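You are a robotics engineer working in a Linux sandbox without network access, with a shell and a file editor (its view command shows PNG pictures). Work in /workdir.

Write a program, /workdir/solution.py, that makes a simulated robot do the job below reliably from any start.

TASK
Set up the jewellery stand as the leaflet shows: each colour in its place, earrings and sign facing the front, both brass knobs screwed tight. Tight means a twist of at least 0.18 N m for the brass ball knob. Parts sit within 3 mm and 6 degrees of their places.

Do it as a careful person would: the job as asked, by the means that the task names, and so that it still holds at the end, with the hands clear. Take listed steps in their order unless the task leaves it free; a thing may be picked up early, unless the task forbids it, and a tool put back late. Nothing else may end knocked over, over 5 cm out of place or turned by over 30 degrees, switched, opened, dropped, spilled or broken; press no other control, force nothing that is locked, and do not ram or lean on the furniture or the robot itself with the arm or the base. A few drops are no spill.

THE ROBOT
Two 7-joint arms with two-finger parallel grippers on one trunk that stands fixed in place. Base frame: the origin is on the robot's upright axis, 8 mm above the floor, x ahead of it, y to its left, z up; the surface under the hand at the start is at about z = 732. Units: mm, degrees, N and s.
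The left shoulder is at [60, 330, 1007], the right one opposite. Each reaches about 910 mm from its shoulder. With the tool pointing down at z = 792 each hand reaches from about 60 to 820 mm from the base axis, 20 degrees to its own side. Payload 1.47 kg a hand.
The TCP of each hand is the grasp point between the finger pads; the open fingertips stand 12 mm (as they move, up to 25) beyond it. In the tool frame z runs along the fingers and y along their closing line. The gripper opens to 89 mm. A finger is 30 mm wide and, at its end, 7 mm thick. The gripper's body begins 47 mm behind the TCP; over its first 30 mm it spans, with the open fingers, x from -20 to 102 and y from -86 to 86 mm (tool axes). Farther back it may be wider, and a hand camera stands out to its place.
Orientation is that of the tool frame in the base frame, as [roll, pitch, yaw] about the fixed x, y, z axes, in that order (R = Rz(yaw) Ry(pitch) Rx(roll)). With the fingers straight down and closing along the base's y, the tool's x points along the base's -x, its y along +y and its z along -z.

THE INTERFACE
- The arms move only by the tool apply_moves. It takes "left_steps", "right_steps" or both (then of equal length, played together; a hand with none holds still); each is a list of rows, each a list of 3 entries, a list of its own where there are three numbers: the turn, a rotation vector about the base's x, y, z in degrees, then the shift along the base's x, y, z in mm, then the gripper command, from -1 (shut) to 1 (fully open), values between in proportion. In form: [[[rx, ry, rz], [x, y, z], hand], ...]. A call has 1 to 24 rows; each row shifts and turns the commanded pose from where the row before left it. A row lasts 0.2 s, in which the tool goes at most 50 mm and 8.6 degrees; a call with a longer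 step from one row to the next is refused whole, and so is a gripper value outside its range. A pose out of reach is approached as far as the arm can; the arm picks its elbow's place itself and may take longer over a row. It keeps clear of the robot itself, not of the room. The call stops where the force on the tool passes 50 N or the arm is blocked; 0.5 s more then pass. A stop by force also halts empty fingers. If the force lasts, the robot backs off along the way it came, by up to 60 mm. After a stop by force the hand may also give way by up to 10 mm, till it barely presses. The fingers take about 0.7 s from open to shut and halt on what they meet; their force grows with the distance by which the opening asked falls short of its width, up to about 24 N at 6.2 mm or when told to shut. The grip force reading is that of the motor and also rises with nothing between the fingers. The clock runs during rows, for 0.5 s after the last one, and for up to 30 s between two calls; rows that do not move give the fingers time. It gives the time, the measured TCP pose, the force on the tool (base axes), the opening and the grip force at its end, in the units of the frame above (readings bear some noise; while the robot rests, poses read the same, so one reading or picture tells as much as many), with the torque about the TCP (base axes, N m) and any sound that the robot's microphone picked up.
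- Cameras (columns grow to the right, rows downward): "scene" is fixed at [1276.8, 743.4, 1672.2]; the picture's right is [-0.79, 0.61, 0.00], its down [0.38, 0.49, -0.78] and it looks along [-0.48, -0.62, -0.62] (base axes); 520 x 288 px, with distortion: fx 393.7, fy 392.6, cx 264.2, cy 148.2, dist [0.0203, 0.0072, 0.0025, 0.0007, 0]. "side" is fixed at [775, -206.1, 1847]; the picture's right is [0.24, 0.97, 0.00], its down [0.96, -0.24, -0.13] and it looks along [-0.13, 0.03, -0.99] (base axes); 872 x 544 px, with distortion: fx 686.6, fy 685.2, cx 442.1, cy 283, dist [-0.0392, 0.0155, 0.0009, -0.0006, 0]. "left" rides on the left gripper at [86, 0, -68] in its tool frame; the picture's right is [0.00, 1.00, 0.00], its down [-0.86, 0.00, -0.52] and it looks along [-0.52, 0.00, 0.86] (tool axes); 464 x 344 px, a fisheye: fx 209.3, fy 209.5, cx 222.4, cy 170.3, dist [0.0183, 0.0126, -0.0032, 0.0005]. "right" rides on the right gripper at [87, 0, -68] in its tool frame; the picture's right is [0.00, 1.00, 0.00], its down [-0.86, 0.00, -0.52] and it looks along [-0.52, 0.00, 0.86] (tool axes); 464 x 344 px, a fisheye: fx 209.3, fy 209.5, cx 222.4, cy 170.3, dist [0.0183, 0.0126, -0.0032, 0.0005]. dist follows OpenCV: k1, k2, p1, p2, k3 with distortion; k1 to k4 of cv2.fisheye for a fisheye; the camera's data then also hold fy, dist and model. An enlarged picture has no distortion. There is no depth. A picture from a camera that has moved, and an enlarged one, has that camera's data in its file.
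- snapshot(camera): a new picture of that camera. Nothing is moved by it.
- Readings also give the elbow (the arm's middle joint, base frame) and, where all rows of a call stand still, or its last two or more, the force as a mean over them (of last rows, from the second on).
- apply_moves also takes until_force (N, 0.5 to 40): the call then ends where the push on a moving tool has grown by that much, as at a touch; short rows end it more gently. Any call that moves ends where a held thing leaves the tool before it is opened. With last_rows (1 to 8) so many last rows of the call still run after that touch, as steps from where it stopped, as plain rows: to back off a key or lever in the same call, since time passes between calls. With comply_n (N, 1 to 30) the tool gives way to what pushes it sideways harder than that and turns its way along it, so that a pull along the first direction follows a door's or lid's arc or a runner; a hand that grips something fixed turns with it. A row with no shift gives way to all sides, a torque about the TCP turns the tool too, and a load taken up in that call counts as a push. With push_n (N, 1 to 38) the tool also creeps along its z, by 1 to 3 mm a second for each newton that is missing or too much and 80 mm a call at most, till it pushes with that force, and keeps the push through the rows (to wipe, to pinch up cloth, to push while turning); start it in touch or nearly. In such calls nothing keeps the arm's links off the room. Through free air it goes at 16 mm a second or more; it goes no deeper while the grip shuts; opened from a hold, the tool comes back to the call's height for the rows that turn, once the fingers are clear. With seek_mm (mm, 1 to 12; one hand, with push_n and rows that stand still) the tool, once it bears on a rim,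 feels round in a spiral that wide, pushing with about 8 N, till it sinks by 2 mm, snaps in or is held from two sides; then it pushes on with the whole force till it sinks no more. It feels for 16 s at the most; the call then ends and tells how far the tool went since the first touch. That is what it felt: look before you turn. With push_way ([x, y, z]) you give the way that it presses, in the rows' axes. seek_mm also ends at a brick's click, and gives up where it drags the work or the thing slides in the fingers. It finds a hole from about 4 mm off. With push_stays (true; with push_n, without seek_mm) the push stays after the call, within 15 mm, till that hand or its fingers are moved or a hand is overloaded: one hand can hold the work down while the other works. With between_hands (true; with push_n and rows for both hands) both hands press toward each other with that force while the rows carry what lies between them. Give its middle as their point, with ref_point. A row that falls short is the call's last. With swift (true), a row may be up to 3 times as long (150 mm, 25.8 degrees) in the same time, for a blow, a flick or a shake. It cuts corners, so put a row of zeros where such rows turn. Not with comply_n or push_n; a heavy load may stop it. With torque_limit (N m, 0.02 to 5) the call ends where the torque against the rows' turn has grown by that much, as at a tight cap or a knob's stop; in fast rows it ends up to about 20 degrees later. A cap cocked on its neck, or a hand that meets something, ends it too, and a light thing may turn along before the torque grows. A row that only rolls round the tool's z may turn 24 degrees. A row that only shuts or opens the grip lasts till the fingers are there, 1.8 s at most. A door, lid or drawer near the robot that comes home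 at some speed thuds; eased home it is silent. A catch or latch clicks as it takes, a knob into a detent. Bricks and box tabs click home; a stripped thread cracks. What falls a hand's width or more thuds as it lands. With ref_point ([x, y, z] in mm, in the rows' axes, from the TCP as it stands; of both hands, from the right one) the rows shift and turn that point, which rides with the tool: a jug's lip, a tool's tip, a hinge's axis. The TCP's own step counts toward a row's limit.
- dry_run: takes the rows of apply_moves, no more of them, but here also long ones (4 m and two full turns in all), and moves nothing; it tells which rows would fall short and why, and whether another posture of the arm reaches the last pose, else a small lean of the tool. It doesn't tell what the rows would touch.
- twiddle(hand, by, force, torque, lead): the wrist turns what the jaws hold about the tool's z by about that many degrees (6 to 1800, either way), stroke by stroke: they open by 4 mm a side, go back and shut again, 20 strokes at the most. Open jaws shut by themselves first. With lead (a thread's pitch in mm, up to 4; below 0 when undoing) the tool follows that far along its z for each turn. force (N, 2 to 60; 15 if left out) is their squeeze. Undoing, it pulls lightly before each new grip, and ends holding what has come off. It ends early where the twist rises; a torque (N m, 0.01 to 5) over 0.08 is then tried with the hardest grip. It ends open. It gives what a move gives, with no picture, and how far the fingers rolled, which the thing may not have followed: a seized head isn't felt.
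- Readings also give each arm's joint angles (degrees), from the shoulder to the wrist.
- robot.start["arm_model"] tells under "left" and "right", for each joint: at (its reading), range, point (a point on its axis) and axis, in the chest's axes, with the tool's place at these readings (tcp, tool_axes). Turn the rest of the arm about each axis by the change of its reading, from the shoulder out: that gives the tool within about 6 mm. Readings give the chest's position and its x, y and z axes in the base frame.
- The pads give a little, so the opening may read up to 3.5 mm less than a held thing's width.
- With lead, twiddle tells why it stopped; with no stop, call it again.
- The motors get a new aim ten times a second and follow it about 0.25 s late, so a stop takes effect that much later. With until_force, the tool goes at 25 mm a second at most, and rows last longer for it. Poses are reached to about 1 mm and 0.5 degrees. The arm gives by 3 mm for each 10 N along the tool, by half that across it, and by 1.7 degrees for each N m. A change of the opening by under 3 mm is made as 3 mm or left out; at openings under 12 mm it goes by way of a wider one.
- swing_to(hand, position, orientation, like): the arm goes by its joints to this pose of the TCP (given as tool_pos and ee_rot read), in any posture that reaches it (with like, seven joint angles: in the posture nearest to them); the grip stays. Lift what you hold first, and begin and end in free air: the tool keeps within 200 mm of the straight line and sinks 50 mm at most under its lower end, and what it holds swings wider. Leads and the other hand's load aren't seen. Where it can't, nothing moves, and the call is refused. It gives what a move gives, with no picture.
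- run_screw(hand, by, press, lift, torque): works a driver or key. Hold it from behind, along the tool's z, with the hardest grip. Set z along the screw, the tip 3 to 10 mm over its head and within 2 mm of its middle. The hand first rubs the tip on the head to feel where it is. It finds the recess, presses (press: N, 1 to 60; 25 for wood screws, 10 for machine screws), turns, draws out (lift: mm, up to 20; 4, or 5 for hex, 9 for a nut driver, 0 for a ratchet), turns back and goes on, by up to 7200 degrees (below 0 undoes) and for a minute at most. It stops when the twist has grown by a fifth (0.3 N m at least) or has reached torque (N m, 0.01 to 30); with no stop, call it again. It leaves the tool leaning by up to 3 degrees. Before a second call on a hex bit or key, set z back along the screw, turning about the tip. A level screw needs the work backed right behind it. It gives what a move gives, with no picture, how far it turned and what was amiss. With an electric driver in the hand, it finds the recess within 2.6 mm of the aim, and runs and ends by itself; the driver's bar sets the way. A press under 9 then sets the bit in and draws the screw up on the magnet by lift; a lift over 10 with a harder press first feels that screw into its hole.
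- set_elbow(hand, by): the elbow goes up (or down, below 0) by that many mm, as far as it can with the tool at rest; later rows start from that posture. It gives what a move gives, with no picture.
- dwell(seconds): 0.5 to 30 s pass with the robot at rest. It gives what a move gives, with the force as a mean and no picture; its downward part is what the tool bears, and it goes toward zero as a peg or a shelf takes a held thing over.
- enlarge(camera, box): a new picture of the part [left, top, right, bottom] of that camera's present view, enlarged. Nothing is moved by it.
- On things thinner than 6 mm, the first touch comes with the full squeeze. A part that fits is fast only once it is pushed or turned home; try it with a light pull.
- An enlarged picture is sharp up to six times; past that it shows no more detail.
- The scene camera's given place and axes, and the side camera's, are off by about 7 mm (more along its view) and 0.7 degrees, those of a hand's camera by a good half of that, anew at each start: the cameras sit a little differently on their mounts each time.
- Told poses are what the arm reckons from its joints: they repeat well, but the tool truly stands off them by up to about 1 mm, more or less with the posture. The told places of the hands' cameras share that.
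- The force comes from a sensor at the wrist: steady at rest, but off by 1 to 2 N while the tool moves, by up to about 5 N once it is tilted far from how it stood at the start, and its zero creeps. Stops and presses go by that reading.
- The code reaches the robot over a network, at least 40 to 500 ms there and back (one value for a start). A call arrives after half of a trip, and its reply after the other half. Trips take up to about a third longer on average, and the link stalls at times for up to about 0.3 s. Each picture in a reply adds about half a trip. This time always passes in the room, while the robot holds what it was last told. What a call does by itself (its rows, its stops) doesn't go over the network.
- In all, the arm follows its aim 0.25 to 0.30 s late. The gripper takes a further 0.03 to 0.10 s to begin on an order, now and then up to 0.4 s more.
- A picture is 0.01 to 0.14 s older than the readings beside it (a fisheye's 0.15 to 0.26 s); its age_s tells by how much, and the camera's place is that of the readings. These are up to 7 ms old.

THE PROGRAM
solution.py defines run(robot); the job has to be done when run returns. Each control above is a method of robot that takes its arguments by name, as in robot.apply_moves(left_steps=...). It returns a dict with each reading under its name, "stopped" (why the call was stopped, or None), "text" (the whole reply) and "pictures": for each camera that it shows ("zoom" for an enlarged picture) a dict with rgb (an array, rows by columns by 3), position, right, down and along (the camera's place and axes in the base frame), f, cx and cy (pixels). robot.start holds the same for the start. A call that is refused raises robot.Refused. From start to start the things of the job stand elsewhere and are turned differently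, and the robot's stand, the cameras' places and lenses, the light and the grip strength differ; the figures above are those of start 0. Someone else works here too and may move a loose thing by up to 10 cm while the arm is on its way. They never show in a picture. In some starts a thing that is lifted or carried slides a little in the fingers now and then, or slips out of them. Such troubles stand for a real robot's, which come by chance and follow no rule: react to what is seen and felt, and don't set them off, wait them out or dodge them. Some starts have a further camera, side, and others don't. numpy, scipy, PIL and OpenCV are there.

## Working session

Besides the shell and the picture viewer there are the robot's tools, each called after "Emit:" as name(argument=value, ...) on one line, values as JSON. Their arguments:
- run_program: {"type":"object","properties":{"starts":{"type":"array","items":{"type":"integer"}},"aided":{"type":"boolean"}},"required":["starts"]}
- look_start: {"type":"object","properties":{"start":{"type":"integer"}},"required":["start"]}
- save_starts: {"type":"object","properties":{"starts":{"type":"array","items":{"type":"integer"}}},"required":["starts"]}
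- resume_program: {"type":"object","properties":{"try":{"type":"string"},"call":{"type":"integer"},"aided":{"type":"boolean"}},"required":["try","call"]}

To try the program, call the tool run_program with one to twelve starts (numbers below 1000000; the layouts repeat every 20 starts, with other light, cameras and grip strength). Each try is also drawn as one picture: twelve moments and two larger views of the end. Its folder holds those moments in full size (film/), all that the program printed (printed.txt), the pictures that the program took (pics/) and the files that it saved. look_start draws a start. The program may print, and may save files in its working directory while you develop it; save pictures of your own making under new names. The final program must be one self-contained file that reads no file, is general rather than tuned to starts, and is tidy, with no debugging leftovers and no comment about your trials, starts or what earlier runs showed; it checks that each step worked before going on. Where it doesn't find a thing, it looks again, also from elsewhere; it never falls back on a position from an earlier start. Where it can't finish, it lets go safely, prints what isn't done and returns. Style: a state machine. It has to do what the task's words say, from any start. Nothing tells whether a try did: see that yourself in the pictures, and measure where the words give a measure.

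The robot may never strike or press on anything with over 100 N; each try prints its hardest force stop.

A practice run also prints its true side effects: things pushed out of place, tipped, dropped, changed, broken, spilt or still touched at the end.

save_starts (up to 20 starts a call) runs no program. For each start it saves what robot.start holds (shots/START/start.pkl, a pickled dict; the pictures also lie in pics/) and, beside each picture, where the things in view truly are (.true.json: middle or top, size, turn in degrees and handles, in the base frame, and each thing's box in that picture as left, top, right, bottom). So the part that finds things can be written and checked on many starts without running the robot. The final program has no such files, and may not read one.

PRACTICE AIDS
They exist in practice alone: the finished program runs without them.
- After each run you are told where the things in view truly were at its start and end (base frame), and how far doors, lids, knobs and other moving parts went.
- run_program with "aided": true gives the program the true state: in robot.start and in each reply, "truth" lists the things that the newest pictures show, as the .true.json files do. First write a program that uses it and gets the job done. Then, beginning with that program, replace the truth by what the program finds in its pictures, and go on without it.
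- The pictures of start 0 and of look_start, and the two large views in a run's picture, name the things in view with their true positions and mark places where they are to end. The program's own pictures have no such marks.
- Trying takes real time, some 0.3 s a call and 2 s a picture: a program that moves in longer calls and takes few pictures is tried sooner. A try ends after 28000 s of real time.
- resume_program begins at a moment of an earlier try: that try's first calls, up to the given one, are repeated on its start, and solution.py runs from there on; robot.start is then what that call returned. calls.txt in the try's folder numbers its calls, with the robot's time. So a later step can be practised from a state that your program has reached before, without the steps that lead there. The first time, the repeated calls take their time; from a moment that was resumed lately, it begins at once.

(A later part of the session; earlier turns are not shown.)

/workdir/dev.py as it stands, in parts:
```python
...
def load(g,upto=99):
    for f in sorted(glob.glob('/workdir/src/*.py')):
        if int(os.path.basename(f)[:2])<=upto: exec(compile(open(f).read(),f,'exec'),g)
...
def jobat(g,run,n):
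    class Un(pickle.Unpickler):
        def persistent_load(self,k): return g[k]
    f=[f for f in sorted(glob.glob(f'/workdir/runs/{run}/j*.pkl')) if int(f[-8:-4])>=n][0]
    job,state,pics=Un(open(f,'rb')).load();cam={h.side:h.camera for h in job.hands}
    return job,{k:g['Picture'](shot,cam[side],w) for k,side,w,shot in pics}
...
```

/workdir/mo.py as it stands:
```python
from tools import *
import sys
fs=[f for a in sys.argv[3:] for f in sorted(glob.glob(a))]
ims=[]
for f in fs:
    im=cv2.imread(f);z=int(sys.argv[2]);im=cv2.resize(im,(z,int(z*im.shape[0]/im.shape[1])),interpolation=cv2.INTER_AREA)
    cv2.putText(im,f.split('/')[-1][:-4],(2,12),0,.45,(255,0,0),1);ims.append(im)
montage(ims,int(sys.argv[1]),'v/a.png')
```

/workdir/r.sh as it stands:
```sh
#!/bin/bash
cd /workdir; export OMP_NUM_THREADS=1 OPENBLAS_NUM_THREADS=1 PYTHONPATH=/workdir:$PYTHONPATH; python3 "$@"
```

```bash
cd /workdir && f=runs/036_start78/log.txt; n=$(grep -n 'tighten_knob1' $f | head -1 | cut -d: -f1); sed -n "$((n-16)),$((n+14))p" $f | cut -c1-150; echo ...; grep -v '^   fit\|press\|regrip False\|grasp_' $f | sed -n '/plan_ring/,$p' | sed 's/ lean -\?[0-9.]* \[(.*//' | cut -c1-150
```

```text
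   press [  0.2   0.  -23.7] [-0.8 -0.6  4.9]
95 seat_bridge0 RELEASE [-0.  -0.2 -0.2 -0.1 -0.2 -0.2] [-0.8 -0.6  4.9] 0s
   fit find_in walnut bridge 0.82 [ 0.1 -0.1 -0.  -0.  -0.2 -0. ]
98 verify_bridge0 True [ 0.1 -0.1 -0. ] [ -0.3   0.  180. ] lean 0.4 [('pink', 1), ('blue', 1), ('yell', 1)] 0s
103 locate_knob1 gold knob [ 657.6 -514.5  775.9] tilt 0 [ 0.5 -0.5  0. ] 3s
103 plan_knob1 right cost 0.1  goal lean 0/0 tilt 0 41 41 1s
109 grasp_knob1 25.5 28.1 [-0.5 -0.3 -1. ] 0s
   regrip False [-0.1  0.3  0.2 -0.  -0.  -0. ] sup 0.78
   fit anchor plinth [-0.2  0.9  0.3 -0.  -0.   0. ] sup [58. 95.] free [-0.  -0.  -0.  -0.1 -0.   0. ]
   fit true_place post [-0.3 -1.1  0.   0.   0.   0.2] sup [71. 45.] free [-0.1 -0.1 -0.2 -0.  -0.   1.9]
   press [ 1.1  0.1 -5.2] [-0.7 -0.4  6. ]
114 seat_knob1 RELEASE [ 1.1  0.5  5.7  0.4 -0.4  0.1] [-0.7 -0.4  6. ] 0s
   fit find_in gold knob 0.84 [ 0.1  0.3  5.8 -0.4 -0.1 -0. ]
117 verify_knob1 False [-0.2 -0.7  5.8] [-0.4 -0.  30.2] lean -0.4 [('pink', 1), ('blue', 1), ('yell', 1)] 0s
121 mount_knob1 left 15 lean 0 2s
   call 147 apply_moves stopped in row 4 (left hand): the torque grew by the amount asked; the commanded pose is now the measured one []
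165 tighten_knob1 SCREW 2037.499999999974 0s
   call 179 apply_moves stopped in row 3 (left hand): the torque grew by the amount asked; the commanded pose is now the measured one []
186 tighten_knob1 VERIFY 3032.499999999962 0s
   fit find_in gold knob 0.87 [ 0.6 -3.1 -2.4 -0.4  0.4 -0.3]
187 verify_knob1 False [ 0.8 -3.3 -2.4] [-0.4  0.3 -0.3] lean 2.4 [('pink', 1), ('blue', 1), ('yell', 1)] 0s
192 locate_knob1 gold knob [636.1  18.2 868.1] tilt 0 [-0.4  0.3  2.4] 1s
196 mount_knob1 left 15 lean 0 2s
   call 198 apply_moves stopped in row 3 (left hand): the torque grew by the amount asked; the commanded pose is now the measured one []
205 tighten_knob1 VERIFY 20.0 0s
   fit find_in gold knob 0.85 [ 0.3 -1.5 -2.4 -0.1  0.2  0.1]
206 verify_knob1 False [ 0.7 -3.1 -2.4] [-0.1  0.2  0.1] lean 1.9 [('pink', 1), ('blue', 1), ('yell', 1)] 0s
211 locate_knob1 gold knob [636.1  18.2 868.1] tilt 0 [-0.2 -0.1  2.4] 1s
215 mount_knob1 left 15 lean 0 2s
   call 221 apply_moves stopped in row 3 (left hand): the torque grew by the amount asked; the commanded pose is now the measured one []
228 tighten_knob1 VERIFY 344.9999999999958 0s
...
648 plan_ring0 left cost 1.9  goal lean 17/17 tilt 0 39 39 1s
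   regrip True [-2.3  0.   3.1 -0.1 -0.2 -0. ] sup 0.90
657 align_ring0 0s
662 seat_ring0 RELEASE [ 0.6 -0.9  0.1 -0.2 -0.1 -0. ] [-0.6  0.9  5.8] 0s
665 verify_ring0 True [-0.3 -0.8  0.4] [  0.    0.5 -45. ]
670 locate_ring1 red ring [690.2 226.6 765.1] tilt 0 [1.1 0.3 0. ] 1s
670 plan_ring1 left cost 1.0  goal lean 7/7 tilt 0 39 39 1s
   regrip True [-2.2 -0.1  3.3 -0.  -0.3 -0. ] sup 0.89
679 align_ring1 0s
684 seat_ring1 RELEASE [ 0.3 -0.3  0.7 -0.2 -0.5  0.1] [-0.5  0.3  6.4] 0s
687 verify_ring1 True [-0.9 -0.6  0.3] [  0.6   0.9 -30. ]
692 locate_ring2 teal ring [682.2 122.8 765.1] tilt 0 [ 0.8 -1.1  1.3] 1s
692 plan_ring2 left cost 0.4  goal lean 0/0 tilt 0 39 39 1s
703 seat_ring2 RELEASE [ 0.6 -0.1  2.  -0.  -0.3 -0.2] [ 0.1 -0.1  5.7] 0s
706 verify_ring2 True [-2.7  0.   0. ] [  0.4   0.7 -30. ]
711 locate_card0 pink card [634.  314.9 782.2] tilt 2 [0.8 0.7 0. ] 1s
711 plan_card0 left cost 3.6  [694.5 -32.6 752.9] lean 13/13 tilt 0 18 18 2s
723 seat_card0 RELEASE [ 1.1 -0.2  2.7  0.  -0.2  0. ] [-0.2 -0.3  6. ] 0s
730 locate_card0 pink card [701.  -32.9 784.6] tilt 6 [-0.3  0.6  0. ] 1s
730 plan_card0 right cost 3.1  goal lean 14/13 tilt 0 18 18 0s
742 seat_card0 RELEASE [ 0.7 -0.8 -3.3  0.3 -0.1  0.3] [ 0.1 -1.1  5.6] 0s
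745 verify_card0 True [ 2.8  0.6 -1.5] [0.4 5.9 0.1]
750 locate_card1 blue card [620.5 139.7 782.2] tilt 2 [-1.7  0.2  0. ] 1s
750 plan_card1 right cost 2.3  goal lean 13/13 tilt 0 18 18 1s
762 seat_card1 RELEASE [ 0.9  0.4 -0.2  0.  -0.1  0. ] [-0.2 -0.3  5.1] 0s
765 verify_card1 True [ 1.3 -0.4 -0.9] [-0.1  0.4 -0.3]
770 locate_card2 yellow card [627.3 227.4 782.2] tilt 2 [-0.2  0.7  0. ] 1s
770 plan_card2 left cost 3.4  goal lean 13/13 tilt 0 18 18 0s
781 seat_card2 RELEASE [ 1.8 -0.9  2.   0.  -0.2  0. ] [ 0.5 -0.9  5. ] 0s
784 verify_card2 True [ 1.   0.5 -0.5] [0.4 1.2 0.2]
789 locate_pad0 green pad [763.5 217.1 772.2] tilt 0 [ 0.8 -1.3  1.9] 3s
789 plan_pad0 left cost 7.4  [754.9 -82.4 760.2] lean 25/25 tilt 0 56 56 3s
800 seat_pad0 RELEASE [ 0.4 -0.5  0.2  0.2 -0.1  0.1] [-5.5  3.5  7.9] 0s
807 locate_pad0 green pad [755.5 -83.  773.1] tilt 0 [ 0.3 -0.5  2.4] 1s
807 plan_pad0 right cost 0.8  goal lean 13/13 tilt 0 56 56 0s
819 seat_pad0 RELEASE [-1.4 -0.3  0.5  0.2 -0.2 -0. ] [-1.7 -0.2  6.5] 0s
822 verify_pad0 True [-1.1 -0.6  1.2] [ 0.2 -0.3  0.1]
827 locate_pad1 purple pad [769.4 301.4 772.2] tilt 0 [ 0.6  0.2 -0. ] 3s
827 plan_pad1 left cost 7.4  [755.7 -80.5 762.7] lean 25/25 tilt 0 56 56 3s
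839 seat_pad1 RELEASE [ 0.4  0.2  0.8  0.  -0.1  0.1] [ 0.2 -0.9  4.4] 0s
846 locate_pad1 purple pad [755.3 -82.  771.1] tilt 0 [0.3 0.3 0. ] 1s
846 plan_pad1 right cost 0.8  goal lean 13/13 tilt 0 56 56 0s
   regrip True [-0.4 -0.  -4.2  0.3  0.1  0.1] sup 0.81
855 align_pad1 0s
859 set_down_pad1 0s
866 locate_pad1 purple pad [ 684.3 -468.2  772.2] tilt 0 [-0.2 -0.1 -0. ] 3s
866 plan_pad1 right cost 0.4  goal lean 7/7 tilt 0 56 56 0s
877 seat_pad1 RELEASE [-0.3 -0.1  0.8 -0.1 -0.4  0.2] [ 0.4 -1.   5.5] 0s
880 verify_pad1 True [-0.2 -0.1  1.5] [-0.1 -0.4  0.2]
885 locate_pad2 orange pad [757.  132.8 772.2] tilt 0 [  0.4   0.9 -14. ] 3s
885 plan_pad2 left cost 6.8  goal lean 25/25 tilt 0 56 56 0s
893 carry_pad2 SETBACK the left arm finds no clear way
893 recover_pad2 0s
897 set_down_pad2 0s
904 locate_pad2 orange pad [757.2 131.6 772.2] tilt 0 [-0.6 -0.2  0. ] 3s
904 plan_pad2 left cost 6.8  goal lean 25/25 tilt 0 56 56 0s
915 seat_pad2 RELEASE [ 0.4 -0.5  1.6  0.1 -0.1 -0. ] [ 0.9 -0.9  4.5] 0s
918 verify_pad2 True [ 0.  -0.7  0.6] [-0.2 -0.2  0. ]
923 locate_sign0 black sign [691.9 307.4 773.7] tilt 1 [-0.9  0.6  0.1] 1s
923 plan_sign0 left cost 3.4  goal lean 18/19 tilt 0 74 74 0s
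934 seat_sign0 RELEASE [ 0.3  0.  -0.3  0.2 -0.7 -0.2] [-3.3  1.4  6.6] 0s
937 verify_sign0 True [-2.6  0.2 -1.1] [-0.1 -5.  -0.1]
944 inspect_sign0 5s
948 locate_post1 gold post [635.1  20.2 807.9] tilt 1 [-0.3 -0.8  0.1] 1s
952 locate_post0 gold post [ 618.7 -223.3  807.9] tilt 1 [0.5 0.1 0.2] 1s
956 locate_cone1 grey cone [ 626.7 -101.2  870.7] tilt 0 [ 0.7 -0.4 -0. ] 1s
960 locate_card0 pink card [ 689.8 -181.   787.6] tilt 6 [ 0.2 -1.5  1. ] 1s
975 nudge_card0 right lean 7 from 6.0 balance 0.4 w 40.0 2s
976 verify_card0 True [ 0.9 -0.3 -0.8] [ 0.3 -0.3 -0.2]
981 locate_card1 blue card [ 695.1 -106.1  787. ] tilt 6 [-1.8  0.9  0.9] 1s
997 nudge_card1 right lean 14 from 5.8 balance 0.1 w 39.6 2s
998 verify_card1 True [ 1.  -0.7 -0.4] [-0.4  1.   0. ]
1003 locate_card2 yellow card [700.7 -31.9 786.9] tilt 6 [-1.1 -1.2  0.4] 1s
1019 nudge_card2 right lean 14 from 6.3 balance -0.3 w 39.6 3s
1020 verify_card2 False [ 3.  -0.4 -1.5] [ 0.3  5.9 -0.1]
1036 nudge_card2 right lean 14 from 5.6 balance -1.7 w 39.6 3s
1037 verify_card2 False [-2.8  1.1 -0.3] [-0.2 -6.6 -0. ]
1044 nudge_card2 right lean 14 from -5.8 balance -0.8 w 39.6 2s
1045 verify_card2 False [-3.5  1.4 -0.3] [ 0.7 -7.1 -0.8]
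1045 nudge_card2 SETBACK no hand has room to straighten the yellow card
1045 recover_card2 0s
1050 locate_card2 yellow card [695.5 -31.3 787.6] tilt 6 [-0.6 -1.8 -7.6] 25s
1050 plan_card2 SETBACK no grip takes the yellow card to its place for now
1050 recover_card2 0s
1054 locate_card2 yellow card [699.1 -28.7 799.6] tilt 5 [ 3.3  2.2 11.9] 1s
1054 plan_card2 SETBACK no grip takes the yellow card to its place for now
1054 recover_card2 0s
1058 locate_card2 yellow card [686.2 -31.5 784.7] tilt 5 [ -6.8  -3.7 -14.2] 25s
1058 plan_card2 SETBACK no grip takes the yellow card to its place for now
1058 recover_card2 0s
1062 locate_card2 yellow card [695.5 -30.7 788.3] tilt 6 [3.6 2.3 3. ] 25s
1062 plan_card2 SETBACK no grip takes the yellow card to its place for now
1062 recover_card2 0s
1066 locate_card2 yellow card [687.9 -30.1 785.3] tilt 8 [ 0.  -0.3 -2. ] 27s
1066 plan_card2 SETBACK no grip takes the yellow card to its place for now
1066 recover_card2 0s
1070 locate_card2 yellow card [694.7 -30.6 785.4] tilt 4 [-2.4  0.3 -0.9] 25s
1070 plan_card2 SETBACK no grip takes the yellow card to its place for now
1070 recover_card2 0s
1074 locate_card2 yellow card [699.8 -30.6 800.8] tilt 4 [ 6.  -0.3 15.3] 1s
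1074 plan_card2 SETBACK no grip takes the yellow card to its place for now
1075 finish_card2 0s
```

```bash
cd /workdir && cat dev.py && head -3 runs/036_start7[34589]/log.txt | cut -c1-220 && cat > m21.py <<'E'
from dev import *
import glob
load(globals())
last=None
for f in sorted(glob.glob('runs/036_start78/j*.pkl')):
    n=int(f[-8:-4])
    if n<680: continue
    job,st,pics=jobat(globals(),'036_start78',n)
    T=job.hands[0].link.readings.get('truth') or []
    r=[t for t in T if 'red ring' in t['name']]
    if r and r[0].get('middle')!=last: last=r[0].get('middle');print(n,job.last,last,r[0].get('tilt'))
E
```

```text
from tools import *
import time,sys,os
np.set_printoptions(precision=2,suppress=True,linewidth=170)
def load(g,upto=99):
    for f in sorted(glob.glob('/workdir/src/*.py')):
        if int(os.path.basename(f)[:2])<=upto: exec(compile(open(f).read(),f,'exec'),g)
def draw(pic,items,z=1,col=(0,0,255)):
    im=cv2.resize(np.ascontiguousarray(pic.shot['rgb'][:,:,::-1]),None,fx=z,fy=z,interpolation=cv2.INTER_CUBIC)
    for it in items:
        _,px,_=pic.outline(it[0],it[1],it[2] if len(it)>2 else [])
        for u,v in np.round((px+.5)*z-.5).astype(int): im[v:v+1+(z>1.5),u:u+1+(z>1.5)]=col
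    return im
def toolpose(r,h):
    T=np.eye(4);T[:3,:3]=Rot.from_euler('xyz',r[h+'_ee_rot'],degrees=True).as_matrix();T[:3,3]=r[h+'_tool_pos'];return T
def offline(g,run,name='s.pkl'):
    s=int(run.split('start')[1].split('/')[0]);S=pickle.load(open(f'{run}/{name}','rb'));sc=g['Scene']();sc.table=S['table']
    for k,t in sc.fixed.items(): t.pose=S['fixed'][k]
    for t,p in zip(sc.parts,S['parts']): t.pose=p
    st=S.get('start') or pickle.load(open(f'shots/{s}/start.pkl','rb'))
    cams={h:g['Camera'](st['pictures'][h],toolpose(st,h)) for h in('left','right')}
    for c,m in zip(cams.values(),S['cams']): c.mount,c.gains=m
    return sc,cams,lambda n,h,w=88.9:g['Picture'](loadpic(glob.glob(f'{run}/pics/{n:03d}*.png')[0]),cams[h],w)
def jobat(g,run,n):
    class Un(pickle.Unpickler):
        def persistent_load(self,k): return g[k]
    f=[f for f in sorted(glob.glob(f'/workdir/runs/{run}/j*.pkl')) if int(f[-8:-4])>=n][0]
    job,state,pics=Un(open(f,'rb')).load();cam={h.side:h.camera for h in job.hands}
    return job,{k:g['Picture'](shot,cam[side],w) for k,side,w,shot in pics}
def d(a,b): return np.r_[(b-a)[:3,3],Rot.from_matrix(b[:3,:3]@a[:3,:3].T).as_rotvec(degrees=True)]
==> runs/036_start73/log.txt <==
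40 survey_post0 748.1221180644009 [694.8 157.  760.1] [-3.8  1.9  3.5  0.2 -0.1  0.2] [-0.6 -1.6 -5.3 -0.1 -0.2 -0.1] 89s
45 locate_post1 gold post [ 671.9 -249.6  805.4] tilt 0 [ 0.5 -0.1  0. ] 1s
45 plan_post1 right cost 0.3  [646.4  27.  757.6] lean 7/7 tilt 0 30 30 0s

==> runs/036_start74/log.txt <==
40 survey_post0 738.7016489233033 [698.2 192.6 750.7] [ 1.3 -5.4 -3.2 -0.2 -0.5 -0. ] [ 0.1 -1.   0.7 -0.3  0.3  0. ] 88s
45 locate_post1 gold post [ 770.3 -195.6  796. ] tilt 0 [-1.  -0.2  0. ] 1s
45 plan_post1 right cost 0.6  [661.   58.9 748.2] lean 7/7 tilt 0 30 30 0s

==> runs/036_start75/log.txt <==
39 survey_post0 731.7290840834713 [699.4  41.3 743.7] [-0.3  0.3 -0.5 -0.  -0.3 -0.3] [ 1.   3.  -3.4 -0.5 -0.3 -0.5] 91s
43 locate_post1 gold post [ 704.1 -340.7  789. ] tilt 0 [ 1.1 -0.2  0. ] 1s
43 plan_post1 right cost 1.0  goal lean 17/17 tilt 0 30 30 0s

==> runs/036_start78/log.txt <==
39 survey_post0 745.3380040829965 [ 693.  -106.   757.3] [ 1.4  0.6  1.8  0.1 -0.3 -0.4] [  3.8  -3.4 -10.6   0.   -0.3  -0.3] 85s
43 locate_post1 gold post [ 579.4 -559.2  802.6] tilt 0 [ 0.5 -0.9  0. ] 1s
43 plan_post1 right cost 0.2  goal lean 0/0 tilt 0 30 30 0s

==> runs/036_start79/log.txt <==
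39 survey_post0 749.7185733713671 [678.  -30.8 761.7] [-7.  -3.8  5.3 -0.5 -0.  -0. ] [-2.6 -1.1 -3.6 -0.4  0.1 -0. ] 87s
43 locate_post1 gold post [ 675.9 -436.1  807. ] tilt 0 [-0.1  0.1  0. ] 1s
43 plan_post1 right cost 0.4  goal lean 7/7 tilt 0 30 30 0s
```

```bash
cd /workdir && cat > m21.py <<'E'
from dev import *
load(globals())
last=None
for f in sorted(glob.glob('runs/036_start78/j*.pkl')):
    n=int(f[-8:-4])
    if n<680: continue
    job,pics=jobat(globals(),'036_start78',n)
    T=job.hands[0].link.readings.get('truth') or []
    r=[t for t in T if 'red ring' in t['name']]
    if r and r[0].get('middle')!=last: last=r[0].get('middle');print(n,job.last,last,r[0].get('tilt'))
E
./r.sh m21.py; cat src/55_look.py
```

```text
# ---------------------------------------------------------------------------
# Looking round
# ---------------------------------------------------------------------------


class Lookout:
    """Takes the hand cameras to where they can see, and keeps the scene up to date."""

    def __init__(self, scene, hands):
        self.scene, self.hands = scene, hands

    def nearest_hands(self, point):
        return sorted(self.hands, key=lambda hand: norm(point - hand.arm.shoulder) + 0.2 * norm(point - hand.tool[:3, 3]))

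    def view(self, point, radius, earlier=(), *but):
        """A picture of the surroundings of a point, from another side than the earlier ones."""
        for hand, farther in itertools.product(self.nearest_hands(point), (0, 80)):
            if any(map(hand.try_travel, itertools.islice(
                    hand.viewpoints(point, max(230, 1.7 * radius) + farther, earlier, *but), 0, 30, 10))):
                hand.open(OPEN)
                return hand.zoom(point, radius)
        raise Setback("no camera gets a view of the place")

    def views(self, point, radius, count, *but):
        pictures = []
        for _ in range(count):
            pictures.append(self.view(point, radius, pictures, *but))
        return pictures

    def finger_views(self, hand):
        """Pictures of the hand's own fingers, which also tell roughly where its camera sits."""
        views = []
        for opening in (44, OPEN):
            hand.open(opening)
            hand.call("dwell", seconds=0.5)
            views.append(hand.zoom(hand.tool[:3, 3], 0.8 * opening))
        sights = [(view, finger_shape(view.opening), lambda by, tool=view.tool: tool @ shift(*by), None) for view in views]
        hand.camera.mount = shift(*-adjust(sights, [5, 5, 5], 10)) @ hand.camera.mount
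        return views

    def find_furniture(self, pictures):
        """Find the plinth, the trays and the leaflet. Returns whether all of them were found."""
        scene = self.scene
        for thing in scene.fixed.values():
            thing.pose = None
        score, scene.plinth.pose = scene.find_fixed(scene.plinth, pictures, [680, 0], 320, range(0, 360, 4))
        if score < LIKELY:
            return False
        scene.table, yaws = scene.plinth.pose[2, 3], heading(scene.row[:3, 0]) + np.arange(-40, 41, 4)
        for tray, side in zip(scene.boards[1:], (-1, 1)):
            score, tray.pose = scene.find_fixed(tray, pictures, apply(scene.row, 350 * side * Y), 140, yaws)
            tray.pose[2, 3] = scene.table
            if score < 0.7 * LIKELY:
                return False
        score, scene.leaflet.pose = scene.find_leaflet(pictures)
        return score > 0.7 * LIKELY

    def survey(self):
        """Find everything on the table, and calibrate the cameras on the way."""
        scene, overviews, fingers = self.scene, [], []
        for x, y in ((620, 300), (600, 200), (560, 400)):
            for hand in self.hands:
                hand.go(straight(hand.tool, pointing_down([x, y * hand.sign, 1095], -10 * hand.sign, 20)))
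                fingers += self.finger_views(hand)
                overviews.append(hand.snapshot())
                hand.go(straight(hand.tool, hand.tool @ turn(-90 * hand.sign * Z)))
                overviews.append(hand.snapshot())
                hand.go(straight(hand.tool, hand.rest))
            if self.find_furniture(overviews):
                break
        else:
            raise Setback("the plinth, its trays and the leaflet were not all found")
        close = {board.kind: self.views(board.middle - 20 * X, 215, 2) for board in scene.boards[::-1]}
        scene.calibrate([hand.camera for hand in self.hands], sum(close.values(), overviews), fingers)
        scene.leaflet.pose = scene.find_leaflet(overviews)[1]
        for picture in overviews:
            scene.balance_colours(picture)
        for part in scene.parts:
            part.pose = None
        for part in sorted(scene.parts, key=lambda part: (part.colour == "grey", -part.shape.radius)):
            tray = scene.tray_of(part.kind)
            score, pose = max(scene.find(part, close[tray.kind], tray.middle, 250),
                              scene.find_seated(part, close["plinth"], scene.plinth.middle, 170), key=lambda found: found[0])
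            if score > FAINT:
                part.pose = scene.tidied(part, pose)

    def locate(self, part):
        """Measure the pose of a part from nearby. Returns whether it is about where it was thought to be."""
        scene = self.scene
        for _ in range(3):
            expected = part.middle
            pictures = self.views(expected, part.shape.radius + 30, 2, part)
            score, pose = scene.find(part, pictures, expected, 25)
            if score < 0.9 * LIKELY:
                break
            part.pose = scene.tidied(part, pose)
            if scene.turned_round(part, pictures):
                part.pose = part.pose @ turn(180 * Z)
            if norm((part.middle - expected)[:2]) < 25:
                return True
        return False

    def search(self, part):
        """Look for a part round where it was last seen, and then all over the table."""
        scene = self.scene
        last = scene.tray_of(part.kind).middle if part.pose is None else part.middle
        last[2] = scene.table + TRAY_TOP
        patches = apply(scene.row, list(itertools.product((-70, 130), range(-480, 481, 240), [TRAY_TOP])))
        for middle in [last, *sorted(patches, key=lambda patch: norm(patch - last))]:
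            part.pose = None
            score, part.pose = scene.find(part, self.views(middle, 170, 2), middle, 150)
            if score > FAINT and self.locate(part):
                return
        part.pose = None
        raise Setback(f"the {part} is nowhere to be seen")
```

```bash
cd /workdir && cat src/35_scene.py
```

```text
# ---------------------------------------------------------------------------
# The scene: where things are, and how they are found in pictures
# ---------------------------------------------------------------------------

SURE, LIKELY, FAINT = 0.6, 0.45, 0.3


@dataclass(eq=False)
class Thing:
    kind: str
    colour: str
    pose: np.ndarray = None

    @property
    def shape(self):
        return SHAPES[self.kind]

    @property
    def middle(self):
        return apply(self.pose, self.shape.middle)

    def __str__(self):
        return f"{self.colour} {self.kind}"


def centred(shape, orientation, point):
    """The pose with that orientation that has the shape's middle at the point."""
    return shift(*(point - apply(orientation, shape.middle))) @ orientation


@functools.lru_cache(maxsize=None)
def attitudes(kind, leaning):
    """The orientations in which to look for a part: those in which it rests, or all that there are."""
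    def round_trip(period, step):
        return np.linspace(0, period, max(1, round(period / step)), endpoint=False)

    if leaning:
        return [turn(yaw * Z) @ turn(tilt * Y) @ turn(spin * Z) for tilt in range(10, 180, 20)
                for yaw in round_trip(360, 20 / np.sin(np.radians(tilt))) for spin in round_trip(SYMMETRY[kind], 22)]
    step = np.clip(np.degrees(4 / SHAPES[kind].radius), 4, 20)
    return [turn(yaw * Z) @ turn(tilt * Y) for tilt, period in RESTS[kind] for yaw in round_trip(period, step)]


class Scene:
    def __init__(self):
        self.table = NOMINAL_TABLE
        self.fixed = {kind: Thing(kind, "grey" if "tray" in kind else "cream") for kind in (*BOARDS, "leaflet")}
        self.plinth, self.leaflet = self.fixed["plinth"], self.fixed["leaflet"]
        self.boards = [self.fixed[kind] for kind in BOARDS]
        kinds = {"post": ["gold"] * 2, "bridge": ["walnut"], "knob": ["gold"] * 2, "cone": ["grey"] * 3,
                 **LEAFLET_COLOURS, "sign": ["black"]}
        self.parts = [Thing(kind, colour) for kind, colours in kinds.items() for colour in colours]

    def known(self, *but):
        return [t for t in (*self.fixed.values(), *self.parts) if t.pose is not None and t not in but]

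    def solids(self, *but):
        return [(thing.shape, thing.pose) for thing in self.known(*but)]

    def without(self, *parts):
        scene = copy.copy(self)
        scene.parts = [part for part in self.parts if part not in parts]
        return scene

    @property
    def row(self):
        """The plinth's frame, turned round if need be so that its x points away from the robot."""
        return self.plinth.pose @ turn(180 * Z * (self.plinth.pose[0, 0] < 0))

    def places(self, kind):
        """The poses in which the stand holds parts of a kind."""
        return [self.plinth.pose @ shift(*place) for place in PLACES[kind]]

    def is_built_in(self, part):
        return part.pose is not None and any(norm((place - part.pose)[:3, 3]) < 7 for place in self.places(part.kind))

    def borne(self, kind, place):
        """Whether the part that bears a place on the stand is there already."""
        return FITS[kind][0] == "plinth" or any(
            part.kind == FITS[kind][0] and self.is_built_in(part)
            and part.shape.distance(apply(inverse(part.pose), place[None, :3, 3]))[0] < 7 for part in self.parts)

    def tray_of(self, kind):
        return self.fixed["frame tray" if kind in ("post", "bridge", "knob", "cone") else "jewellery tray"]

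    def tray_seats(self, kind):
        """The poses in which their tray holds parts of a kind."""
        return [self.tray_of(kind).pose @ shift(*place) for place in TRAY_SEATS.get(kind, ())]

    def seat_of(self, kind, pose):
        """The seat in which a part with this pose sits, or None."""
        return next((seat for seat in self.tray_seats(kind) + self.places(kind) if norm((seat - pose)[:3, 3]) < 6), None)

    def ground(self, points):
        """The height of the table, tray or plinth under each point."""
        heights = np.full(len(points), self.table)
        for board in self.known(self.leaflet, *self.parts):
            local = apply(inverse(board.pose), points)
            for corners in board.shape.corners:
                over = ((local > corners.min(0)) & (local < corners.max(0)))[:, :2].all(1)
                heights[over] = board.pose[2, 3] + corners[:, 2].max()
        return heights

    def board_under(self, pose):
        return next((board for board in self.boards
                     if (np.abs(apply(inverse(board.pose), pose[:3, 3])) < board.shape.half_size)[:2].all()), None)

    def gap_below(self, shape, pose):
        points = apply(pose, np.vstack([shape.cloud, shape.points]))
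        return float((points[:, 2] - self.ground(points)).min())

    def landings(self, shape, orientation, picture, ray):
        """The poses along a line of sight in which a shape touches the table, a tray or the plinth."""
        lowest = self.table - apply(centred(shape, orientation, np.zeros(3)), shape.cloud)[:, 2].min()
        poses = [centred(shape, orientation, picture.at_height(ray, lowest + level))
                 for level in np.arange(0, PLINTH_TOP + 1, 2)]
        return [pose for pose in poses if abs(self.gap_below(shape, pose)) < 1.5] or poses[:1]

    def tidied(self, thing, pose):
        """The plainest of the poses that look the same: flat on the ground if nearly so, a round part's y level."""
        shape = thing.shape
        if thing.kind in ("ring", "bridge") and pose[2, 2] < 0:
            pose = pose @ turn(180 * Y, shape.middle)
        if tilt_of(pose) < 60 / shape.radius and thing.kind in STANDING:
            pose = turn(swing(pose[:3, 2], Z), apply(pose, shape.middle)) @ pose
        seat = self.seat_of(thing.kind, pose)
        height = self.gap_below(shape, pose) if seat is None else (pose - seat)[2, 3]
        if abs(height) < 2.4:
            pose = shift(z=-height) @ pose
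        if SYMMETRY[thing.kind]:
            return pose
        board = min(self.boards, key=lambda b: b.shape.distance(apply(inverse(b.pose), pose[None, :3, 3]))[0])
        level = np.cross(Z, pose[:3, 2]) if tilt_of(pose) > 8 else board.pose[:3, 1]
        return pose @ turn((heading(level @ pose[:3, :3]) - 90) * Z)

    def rate(self, thing, pose, pictures):
        """How well the pictures bear out that a thing has this pose (0 to 1)."""
        solids = self.solids(thing)
        scores, weights = np.transpose([likeness(p, thing.shape, thing.colour, pose, solids) for p in pictures])
        return float(scores @ weights / max(weights.sum(), 0.5))

    def overlaps(self, thing, pose):
        points = apply(pose, thing.shape.middle + 0.8 * (thing.shape.points - thing.shape.middle))
        return any((shape.distance(apply(inverse(place), points)) < 0).mean() > 0.3
                   for shape, place in self.solids(thing, *self.boards))

    def find_fixed(self, thing, pictures, middle, reach, yaws):
        """Look for the plinth, a tray or the leaflet. Returns how well the best pose is borne out, and that pose."""
        shape, guesses = thing.shape, []
        middle = np.array([*middle[:2], self.table + shape.middle[2]])
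        for picture in pictures:
            finder = Finder(picture, middle, reach + shape.radius, 4.0)
            slid = [(*finder.slide(shape, thing.colour, centred(shape, turn(yaw * Z), middle), reach), yaw)
                    for yaw in yaws]
            guesses += [centred(shape, turn(yaw * Z), picture.at_height(ray, middle[2]))
                        for _, ray, yaw in sorted(slid, key=lambda entry: -entry[0])[:2]]
        solids, rise = self.solids(thing), 20 if thing is self.plinth else 2
        poses = [fit(pictures, shape, guess, solids, 16, rise) for guess in guesses]
        if thing is self.plinth:
            poses += [pose @ turn(180 * Z) for pose in poses]

        def support(pose):
            scores, counts = np.transpose([edge_support(p, shape, fit([p], shape, pose, solids, 4, 10, 1), solids)
                                           for p in pictures])
            return float(scores @ counts / max(counts.sum(), 120))

        return max(((support(pose), pose) for pose in poses), key=lambda entry: entry[0])

    def find_leaflet(self, pictures):
        """Look for the leaflet, which stands between the robot and the plinth."""
        shape = self.leaflet.shape

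        def support(pose, slack):
            scores, counts = np.transpose([edge_support(picture, shape, pose, [], slack) for picture in pictures])
            return float(scores @ counts / max(counts.sum(), 60))

        guesses = [self.row @ shift(x, y) @ turn(yaw * Z) for x in range(-230, -110, 20)
                   for y in range(-120, 121, 30) for yaw in (-8, 0, 8)]
        guesses.sort(key=lambda pose: -support(pose, 8))
        poses = [fit(pictures, shape, guess, [], 16, 0.1) for guess in guesses[:8]]
        return max(((support(pose, 2), pose) for pose in poses), key=lambda entry: entry[0])

    def guesses(self, thing, picture, middle, reach, orientations, spots):
        """Scores and rough poses of a loose part that a picture may show within reach mm of a point."""
        shape, found = thing.shape, []
        middle, near = np.array([*middle[:2], self.table + TRAY_TOP]), max(18.0, 0.8 * shape.radius)
        finder = Finder(picture, middle, reach + shape.radius, max(1.0, shape.radius / 60),
                        self.solids(thing, *self.boards))
        for pixel in finder.spots(thing.colour, near, spots):
            point = picture.at_height(finder.view.ray(pixel), middle[2] + 5)
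            slid = [(*finder.slide(shape, thing.colour, centred(shape, o, point), near), o) for o in orientations]
            slid.sort(key=lambda entry: -entry[0])
            least = 0.8 * slid[0][0]
            for _ in range(3):
                found += slid[:1]
                slid = [entry for entry in slid if entry[0] > least and angle(entry[2][:3, 2], found[-1][2][:3, 2]) > 35]
        found.sort(key=lambda entry: -entry[0])
        distinct = [(score, ray, o) for rank, (score, ray, o) in enumerate(found)
                    if not any(angle(ray, other) < 0.7 and angle(o[:3, 2], p[:3, 2]) < 10 for _, other, p in found[:rank])]
        return [(score, pose) for score, ray, orientation in distinct[:8]
                for pose in self.landings(shape, orientation, picture, ray)]

    def best_of(self, thing, poses, pictures):
        rated = [(self.rate(thing, pose, pictures), pose) for pose in poses if not self.overlaps(thing, pose)]
        return max(rated, key=lambda entry: entry[0], default=(0.0, None))

    def find_in(self, thing, pictures, seat):
        """Look for a part in a seat, in which it has some play. Returns the best rating and its pose."""
        guesses = [seat] + [shift(z=5) @ seat] * (thing.kind == "knob")
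        if thing.kind in SLOTTED:
            guesses = [seat @ turn(lean * Y, 5 * Z) for lean in np.linspace(-SLOT_PLAY, SLOT_PLAY, 7)]
            guesses += [seat @ shift(0, 2 * side, 5.7) @ turn(12 * side * X) for side in (1, -1)]
        return self.best_of(thing, [fit(pictures, thing.shape, guess, self.solids(thing), near, 0.7, 1.5, 3.0)
                                    for guess in guesses for near in (1.6, 4)], pictures)

    def refind(self, thing, picture):
        """Rate a part where it was just seen, and correct its pose, though not along the line of sight."""
        spin, tilt = 3 if SYMMETRY[thing.kind] else 0.01, 0.3 if thing.kind in SLOTTED else 0.01
        pose = fit([picture], thing.shape, thing.pose, self.solids(thing), 2.5, 0.01, tilt, spin)
        sight = unit(picture.eye - thing.middle)
        along = (apply(pose, thing.shape.middle) - thing.middle) @ sight
        return self.rate(thing, pose, [picture]), shift(*-along * sight[:2]) @ pose

    def find_seated(self, thing, pictures, middle, reach):
        """Look for a part in the seats near a point. Returns the best rating and its pose."""
        return max((self.find_in(thing, pictures, seat) for seat in self.tray_seats(thing.kind) + self.places(thing.kind)
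                    if norm((seat[:3, 3] - middle)[:2]) < reach and not self.overlaps(thing, seat)),
                   key=lambda entry: entry[0], default=(0.0, None))

    def turned_round(self, thing, pictures):
        """Whether the pictures show a card or the sign facing the other way than its pose says."""
        rating = self.rate(thing, thing.pose, pictures)
        return SYMMETRY[thing.kind] == 360 and self.rate(thing, thing.pose @ turn(180 * Z), pictures) > 1.12 * rating

    def find_loose(self, thing, pictures, middle, reach, leaning=False):
        """Look for a part that rests, or leans on something, near a point. Returns the best rating and its pose."""
        spots, solids = 3 if leaning else 30 if thing.colour in ("grey", "black") else 8, self.solids(thing)
        guesses = [guess for picture in pictures
                   for guess in self.guesses(thing, picture, middle, reach, attitudes(thing.kind, leaning), spots)]
        guesses = [pose for _, pose in sorted(guesses, key=lambda entry: -entry[0])]
        level = [fit(pictures, thing.shape, pose, solids, 2.5, 0.7, 1.0) for pose in guesses[:12] if not leaning]
        tilted = [fit(pictures, thing.shape, pose, solids, 4, 3.0, 12.0) for pose in guesses[:12 if leaning else 3]]
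        return self.best_of(thing, level + tilted, pictures)

    def find(self, thing, pictures, middle, reach):
        """Look for a part within reach mm of a point, in the likelier poses first. Returns a rating and the pose."""
        best = self.find_seated(thing, pictures, middle, reach)
        for leaning, enough in ((False, LIKELY), (True, SURE)):
            if best[0] > enough:
                break
            score, pose = self.find_loose(thing, pictures, middle, reach, leaning)
            if score > best[0] + 0.04 * leaning:
                best = score, pose
        return best

    def room(self, shape, pose, *but, most=12.0):
        """The gap between a shape and the table and the things on it, measured up to most mm."""
        gap = min(most, apply(pose, shape.cloud)[:, 2].min() - self.table)
        for thing in self.known(*but):
            doubt = 4.0 * (thing is self.leaflet)
            if gap > -1:
                gap = gap_between((shape, pose), (thing.shape, thing.pose), gap + doubt) - doubt
        return gap

    def in_the_way(self, part, poses):
        """The other parts that a part would touch in any of these poses, except those that it is built onto."""
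        return [other for other in self.known(part, *self.fixed.values())
                if (other.kind == part.kind or not self.is_built_in(other))
                and any(gap_between((part.shape, pose), (other.shape, other.pose), 3) < 3 for pose in poses)]

    def overshadowed(self):
        """The low parts beside the plinth, which the finished frame would make hard to reach."""
        return [part for part in self.known(*self.fixed.values()) if not self.board_under(part.pose)
                and apply(part.pose, part.shape.cloud)[:, 2].max() < self.table + PLINTH_TOP + 1
                and gap_between((part.shape, part.pose), (self.plinth.shape, self.plinth.pose), 45) < 45]

    def room_for_balls(self, middles, radii, *but):
        """The same for each of several sets of balls."""
        points = middles.reshape(-1, 3)
        gaps = [points[:, 2] - self.table] + [
            thing.shape.distance(apply(inverse(thing.pose), points)) if thing.shape.radius > 50
            else norm(points - thing.middle) - thing.shape.radius for thing in self.known(*but)]
        return (np.min(gaps, axis=0).reshape(middles.shape[:2]) - radii).min(1)

    def anchor(self, board, pictures, *but):
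        """Measure a board afresh and shift what lies on it along. Returns that shift, or None if the board is gone."""
        solids = self.solids(board)
        pose = fit(pictures, board.shape, board.pose, solids, 6, 3 if board is self.plinth else 0.01, spin=2)
        if max(edge_support(picture, board.shape, pose, solids)[0] for picture in pictures) < LIKELY:
            return None
        change = pose @ inverse(board.pose)
        for thing in [board] + [part for part in self.known(*self.fixed.values(), *but) if self.board_under(part.pose) is board]:
            thing.pose = change @ thing.pose
        return change

    def true_place(self, kind, place, pictures):
        """A place on the stand, corrected for the play of the part that bears it."""
        bearer = FITS[kind][0]
        if bearer == "plinth":
            return place
        drawn = min(self.places(bearer), key=lambda pose: norm((pose - place)[:3, 3]))
        solids = self.solids(*(part for part in self.parts if part.kind == bearer))
        return fit(pictures, SHAPES[bearer], drawn, solids, 1.6, 0.01, spin=0.5) @ inverse(drawn) @ place

    def calibrate(self, cameras, views, finger_views):
        """Measure how the cameras sit on the hands, together with the place of the plinth."""
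        def nudge(values):
            return shift(*values[:3]) @ turn(values[3:6])

        def as_seen(picture, pose_of):
            first, eye = 6 * cameras.index(picture.camera), picture.pose
            return lambda values: eye @ inverse(nudge(values[first:])) @ inverse(eye) @ pose_of(values)

        def plinth_pose(values):
            return shift(*values[12:15]) @ self.plinth.pose @ turn(values[15] * Z)

        for reach in (6, 1.6):
            sights = [(view, self.plinth.shape, as_seen(view, plinth_pose), self.solids(self.plinth)) for view in views]
            sights += [(view, finger_shape(view.opening), as_seen(view, lambda _, tool=view.tool: tool), None)
                       for view in finger_views]
            result = adjust(sights, [4, 4, 4, 0.6, 0.6, 0.6] * 2 + [10, 10, 10, 2], reach)
            for index, camera in enumerate(cameras):
                camera.mount = camera.mount @ nudge(result[6 * index:])
            self.plinth.pose = plinth_pose(result)
        self.table = self.plinth.pose[2, 3]
        for tray in self.boards[1:]:
            tray.pose[2, 3] = self.table
            tray.pose = fit(views, tray.shape, tray.pose, self.solids(tray), 10, 0.01)

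    def balance_colours(self, picture):
        """Take the camera's colour cast from the nearer tray, which is plain grey."""
        tray = min(self.boards[1:], key=lambda board: norm(board.middle - picture.eye))
        points = apply(tray.pose, list(itertools.product(range(-90, 91, 10), range(-120, 121, 10), [TRAY_TOP])))
        grey = np.maximum(np.median(sample(picture.rgb, picture.project(points)[None])[0], axis=0), 1)
        picture.camera.gains = np.float32(grey[1] / grey)
```

```bash
cd /workdir && cat > m21.py <<'E'
from dev import *
load(globals())
last=None
for f in sorted(glob.glob('runs/036_start78/j*.pkl')):
    n=int(f[-8:-4])
    if n<680: continue
    job,pics=jobat(globals(),'036_start78',n)
    T=job.hands[0].link.readings.get('truth') or []
    r=[{k:v for k,v in t.items() if k not in('name','box','boxes','size')} for t in T if 'red ring' in t['name']]
    if r and str(r)[:60]!=last: last=str(r)[:60];print(n,job.last,str(r)[:200])
E
./r.sh m21.py; ls runs/036_start78/o00[0-3]* | xargs -n1 basename | cut -c2-5 | tr '\n' ' '; python3 mo.py 5 300 runs/036_start78/o00[0-3]*
```

```text
680 carry_ring1 [{'centre': [629.0, -103.0, 924.0], 'yaw': 62.0, 'tilt': 0, 'foot_top_z': [920.0, 928.0]}]
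684 seat_ring1 [{'centre': [628.0, -104.0, 867.0], 'yaw': 62.0, 'tilt': 0, 'foot_top_z': [863.0, 872.0]}]
686 release_ring1 [{'centre': [627.0, -104.0, 867.0], 'yaw': 62.0, 'tilt': 0, 'foot_top_z': [863.0, 872.0]}]
1019 nudge_card2 [{'centre': [714.0, -50.0, 772.0], 'yaw': 115.0, 'tilt': 180, 'foot_top_z': [768.0, 777.0]}]
0008 0011 0012 0014 0019 0022 0023 0025 0028 0030 0033 0035 0037 0039 
```

View /workdir/v/a.png

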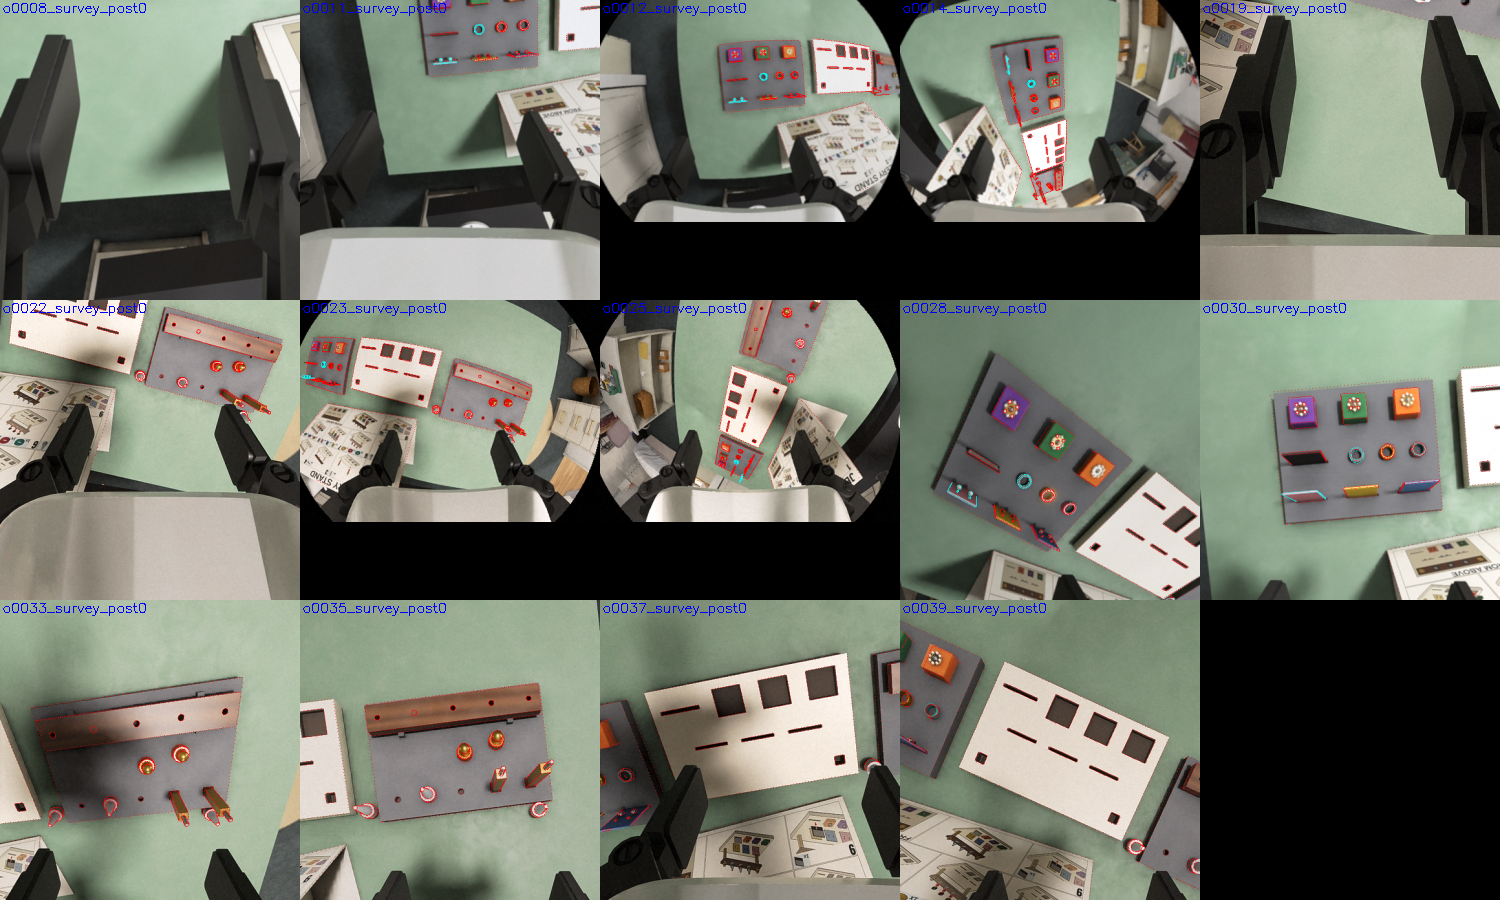

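```bash
cd /workdir && sed -n '998,1021p' runs/036_start78/calls.txt | tr '\n' ';'; sed -n '/^998 verify/,/^1020 verify/p' runs/036_start78/log.txt | cut -c1-150; python3 mo.py 4 380 runs/036_start78/o100* runs/036_start78/o101* runs/036_start78/o1020*
```

```text
998 2300.3 s enlarge;999 2303.8 s apply_moves;1000 2305.4 s apply_moves;1001 2305.7 s enlarge;1002 2309.2 s apply_moves;1003 2309.5 s enlarge;1004 2313.0 s apply_moves;1005 2317.6 s apply_moves;1006 2317.9 s enlarge;1007 2318.4 s snapshot;1008 2321.8 s apply_moves;1009 2325.6 s apply_moves;1010 2327.3 s apply_moves;1011 2329.7 s apply_moves;1012 2332.8 s apply_moves;1013 2337.6 s apply_moves;1014 2337.9 s enlarge;1015 2338.3 s snapshot;1016 2341.7 s apply_moves;1017 2344.8 s apply_moves;1018 2346.4 s apply_moves;1019 2348.9 s apply_moves;1020 2349.3 s enlarge;1021 2351.8 s apply_moves;998 verify_card1 True [ 1.  -0.7 -0.4] [-0.4  1.   0. ] lean 1.6 [('pink', 1), ('blue', 1), ('yell', 6)] 0s
1003 locate_card2 yellow card [700.7 -31.9 786.9] tilt 6 [-1.1 -1.2  0.4] 1s
   fit anchor plinth [-0.1  0.4  0.6 -0.  -0.   0.1] sup [85. 88.] free [-0.  -0.   0.  -0.   0.1  0. ]
   fit anchor plinth [-0.2  0.4  0.6 -0.   0.   0. ] sup [81. 79.] free [-0.1  0.1  0.4 -0.2  0.5 -0.1]
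1019 nudge_card2 right lean 14 from 6.3 balance -0.3 w 39.6 3s
   fit find_in yellow card 0.87 [-0.2 -0.3 -1.   0.7  5.9 -0.1]
1020 verify_card2 False [ 3.  -0.4 -1.5] [ 0.3  5.9 -0.1] lean 6.0 [('pink', 1), ('blue', 1), ('yell', 6)] 0s
```

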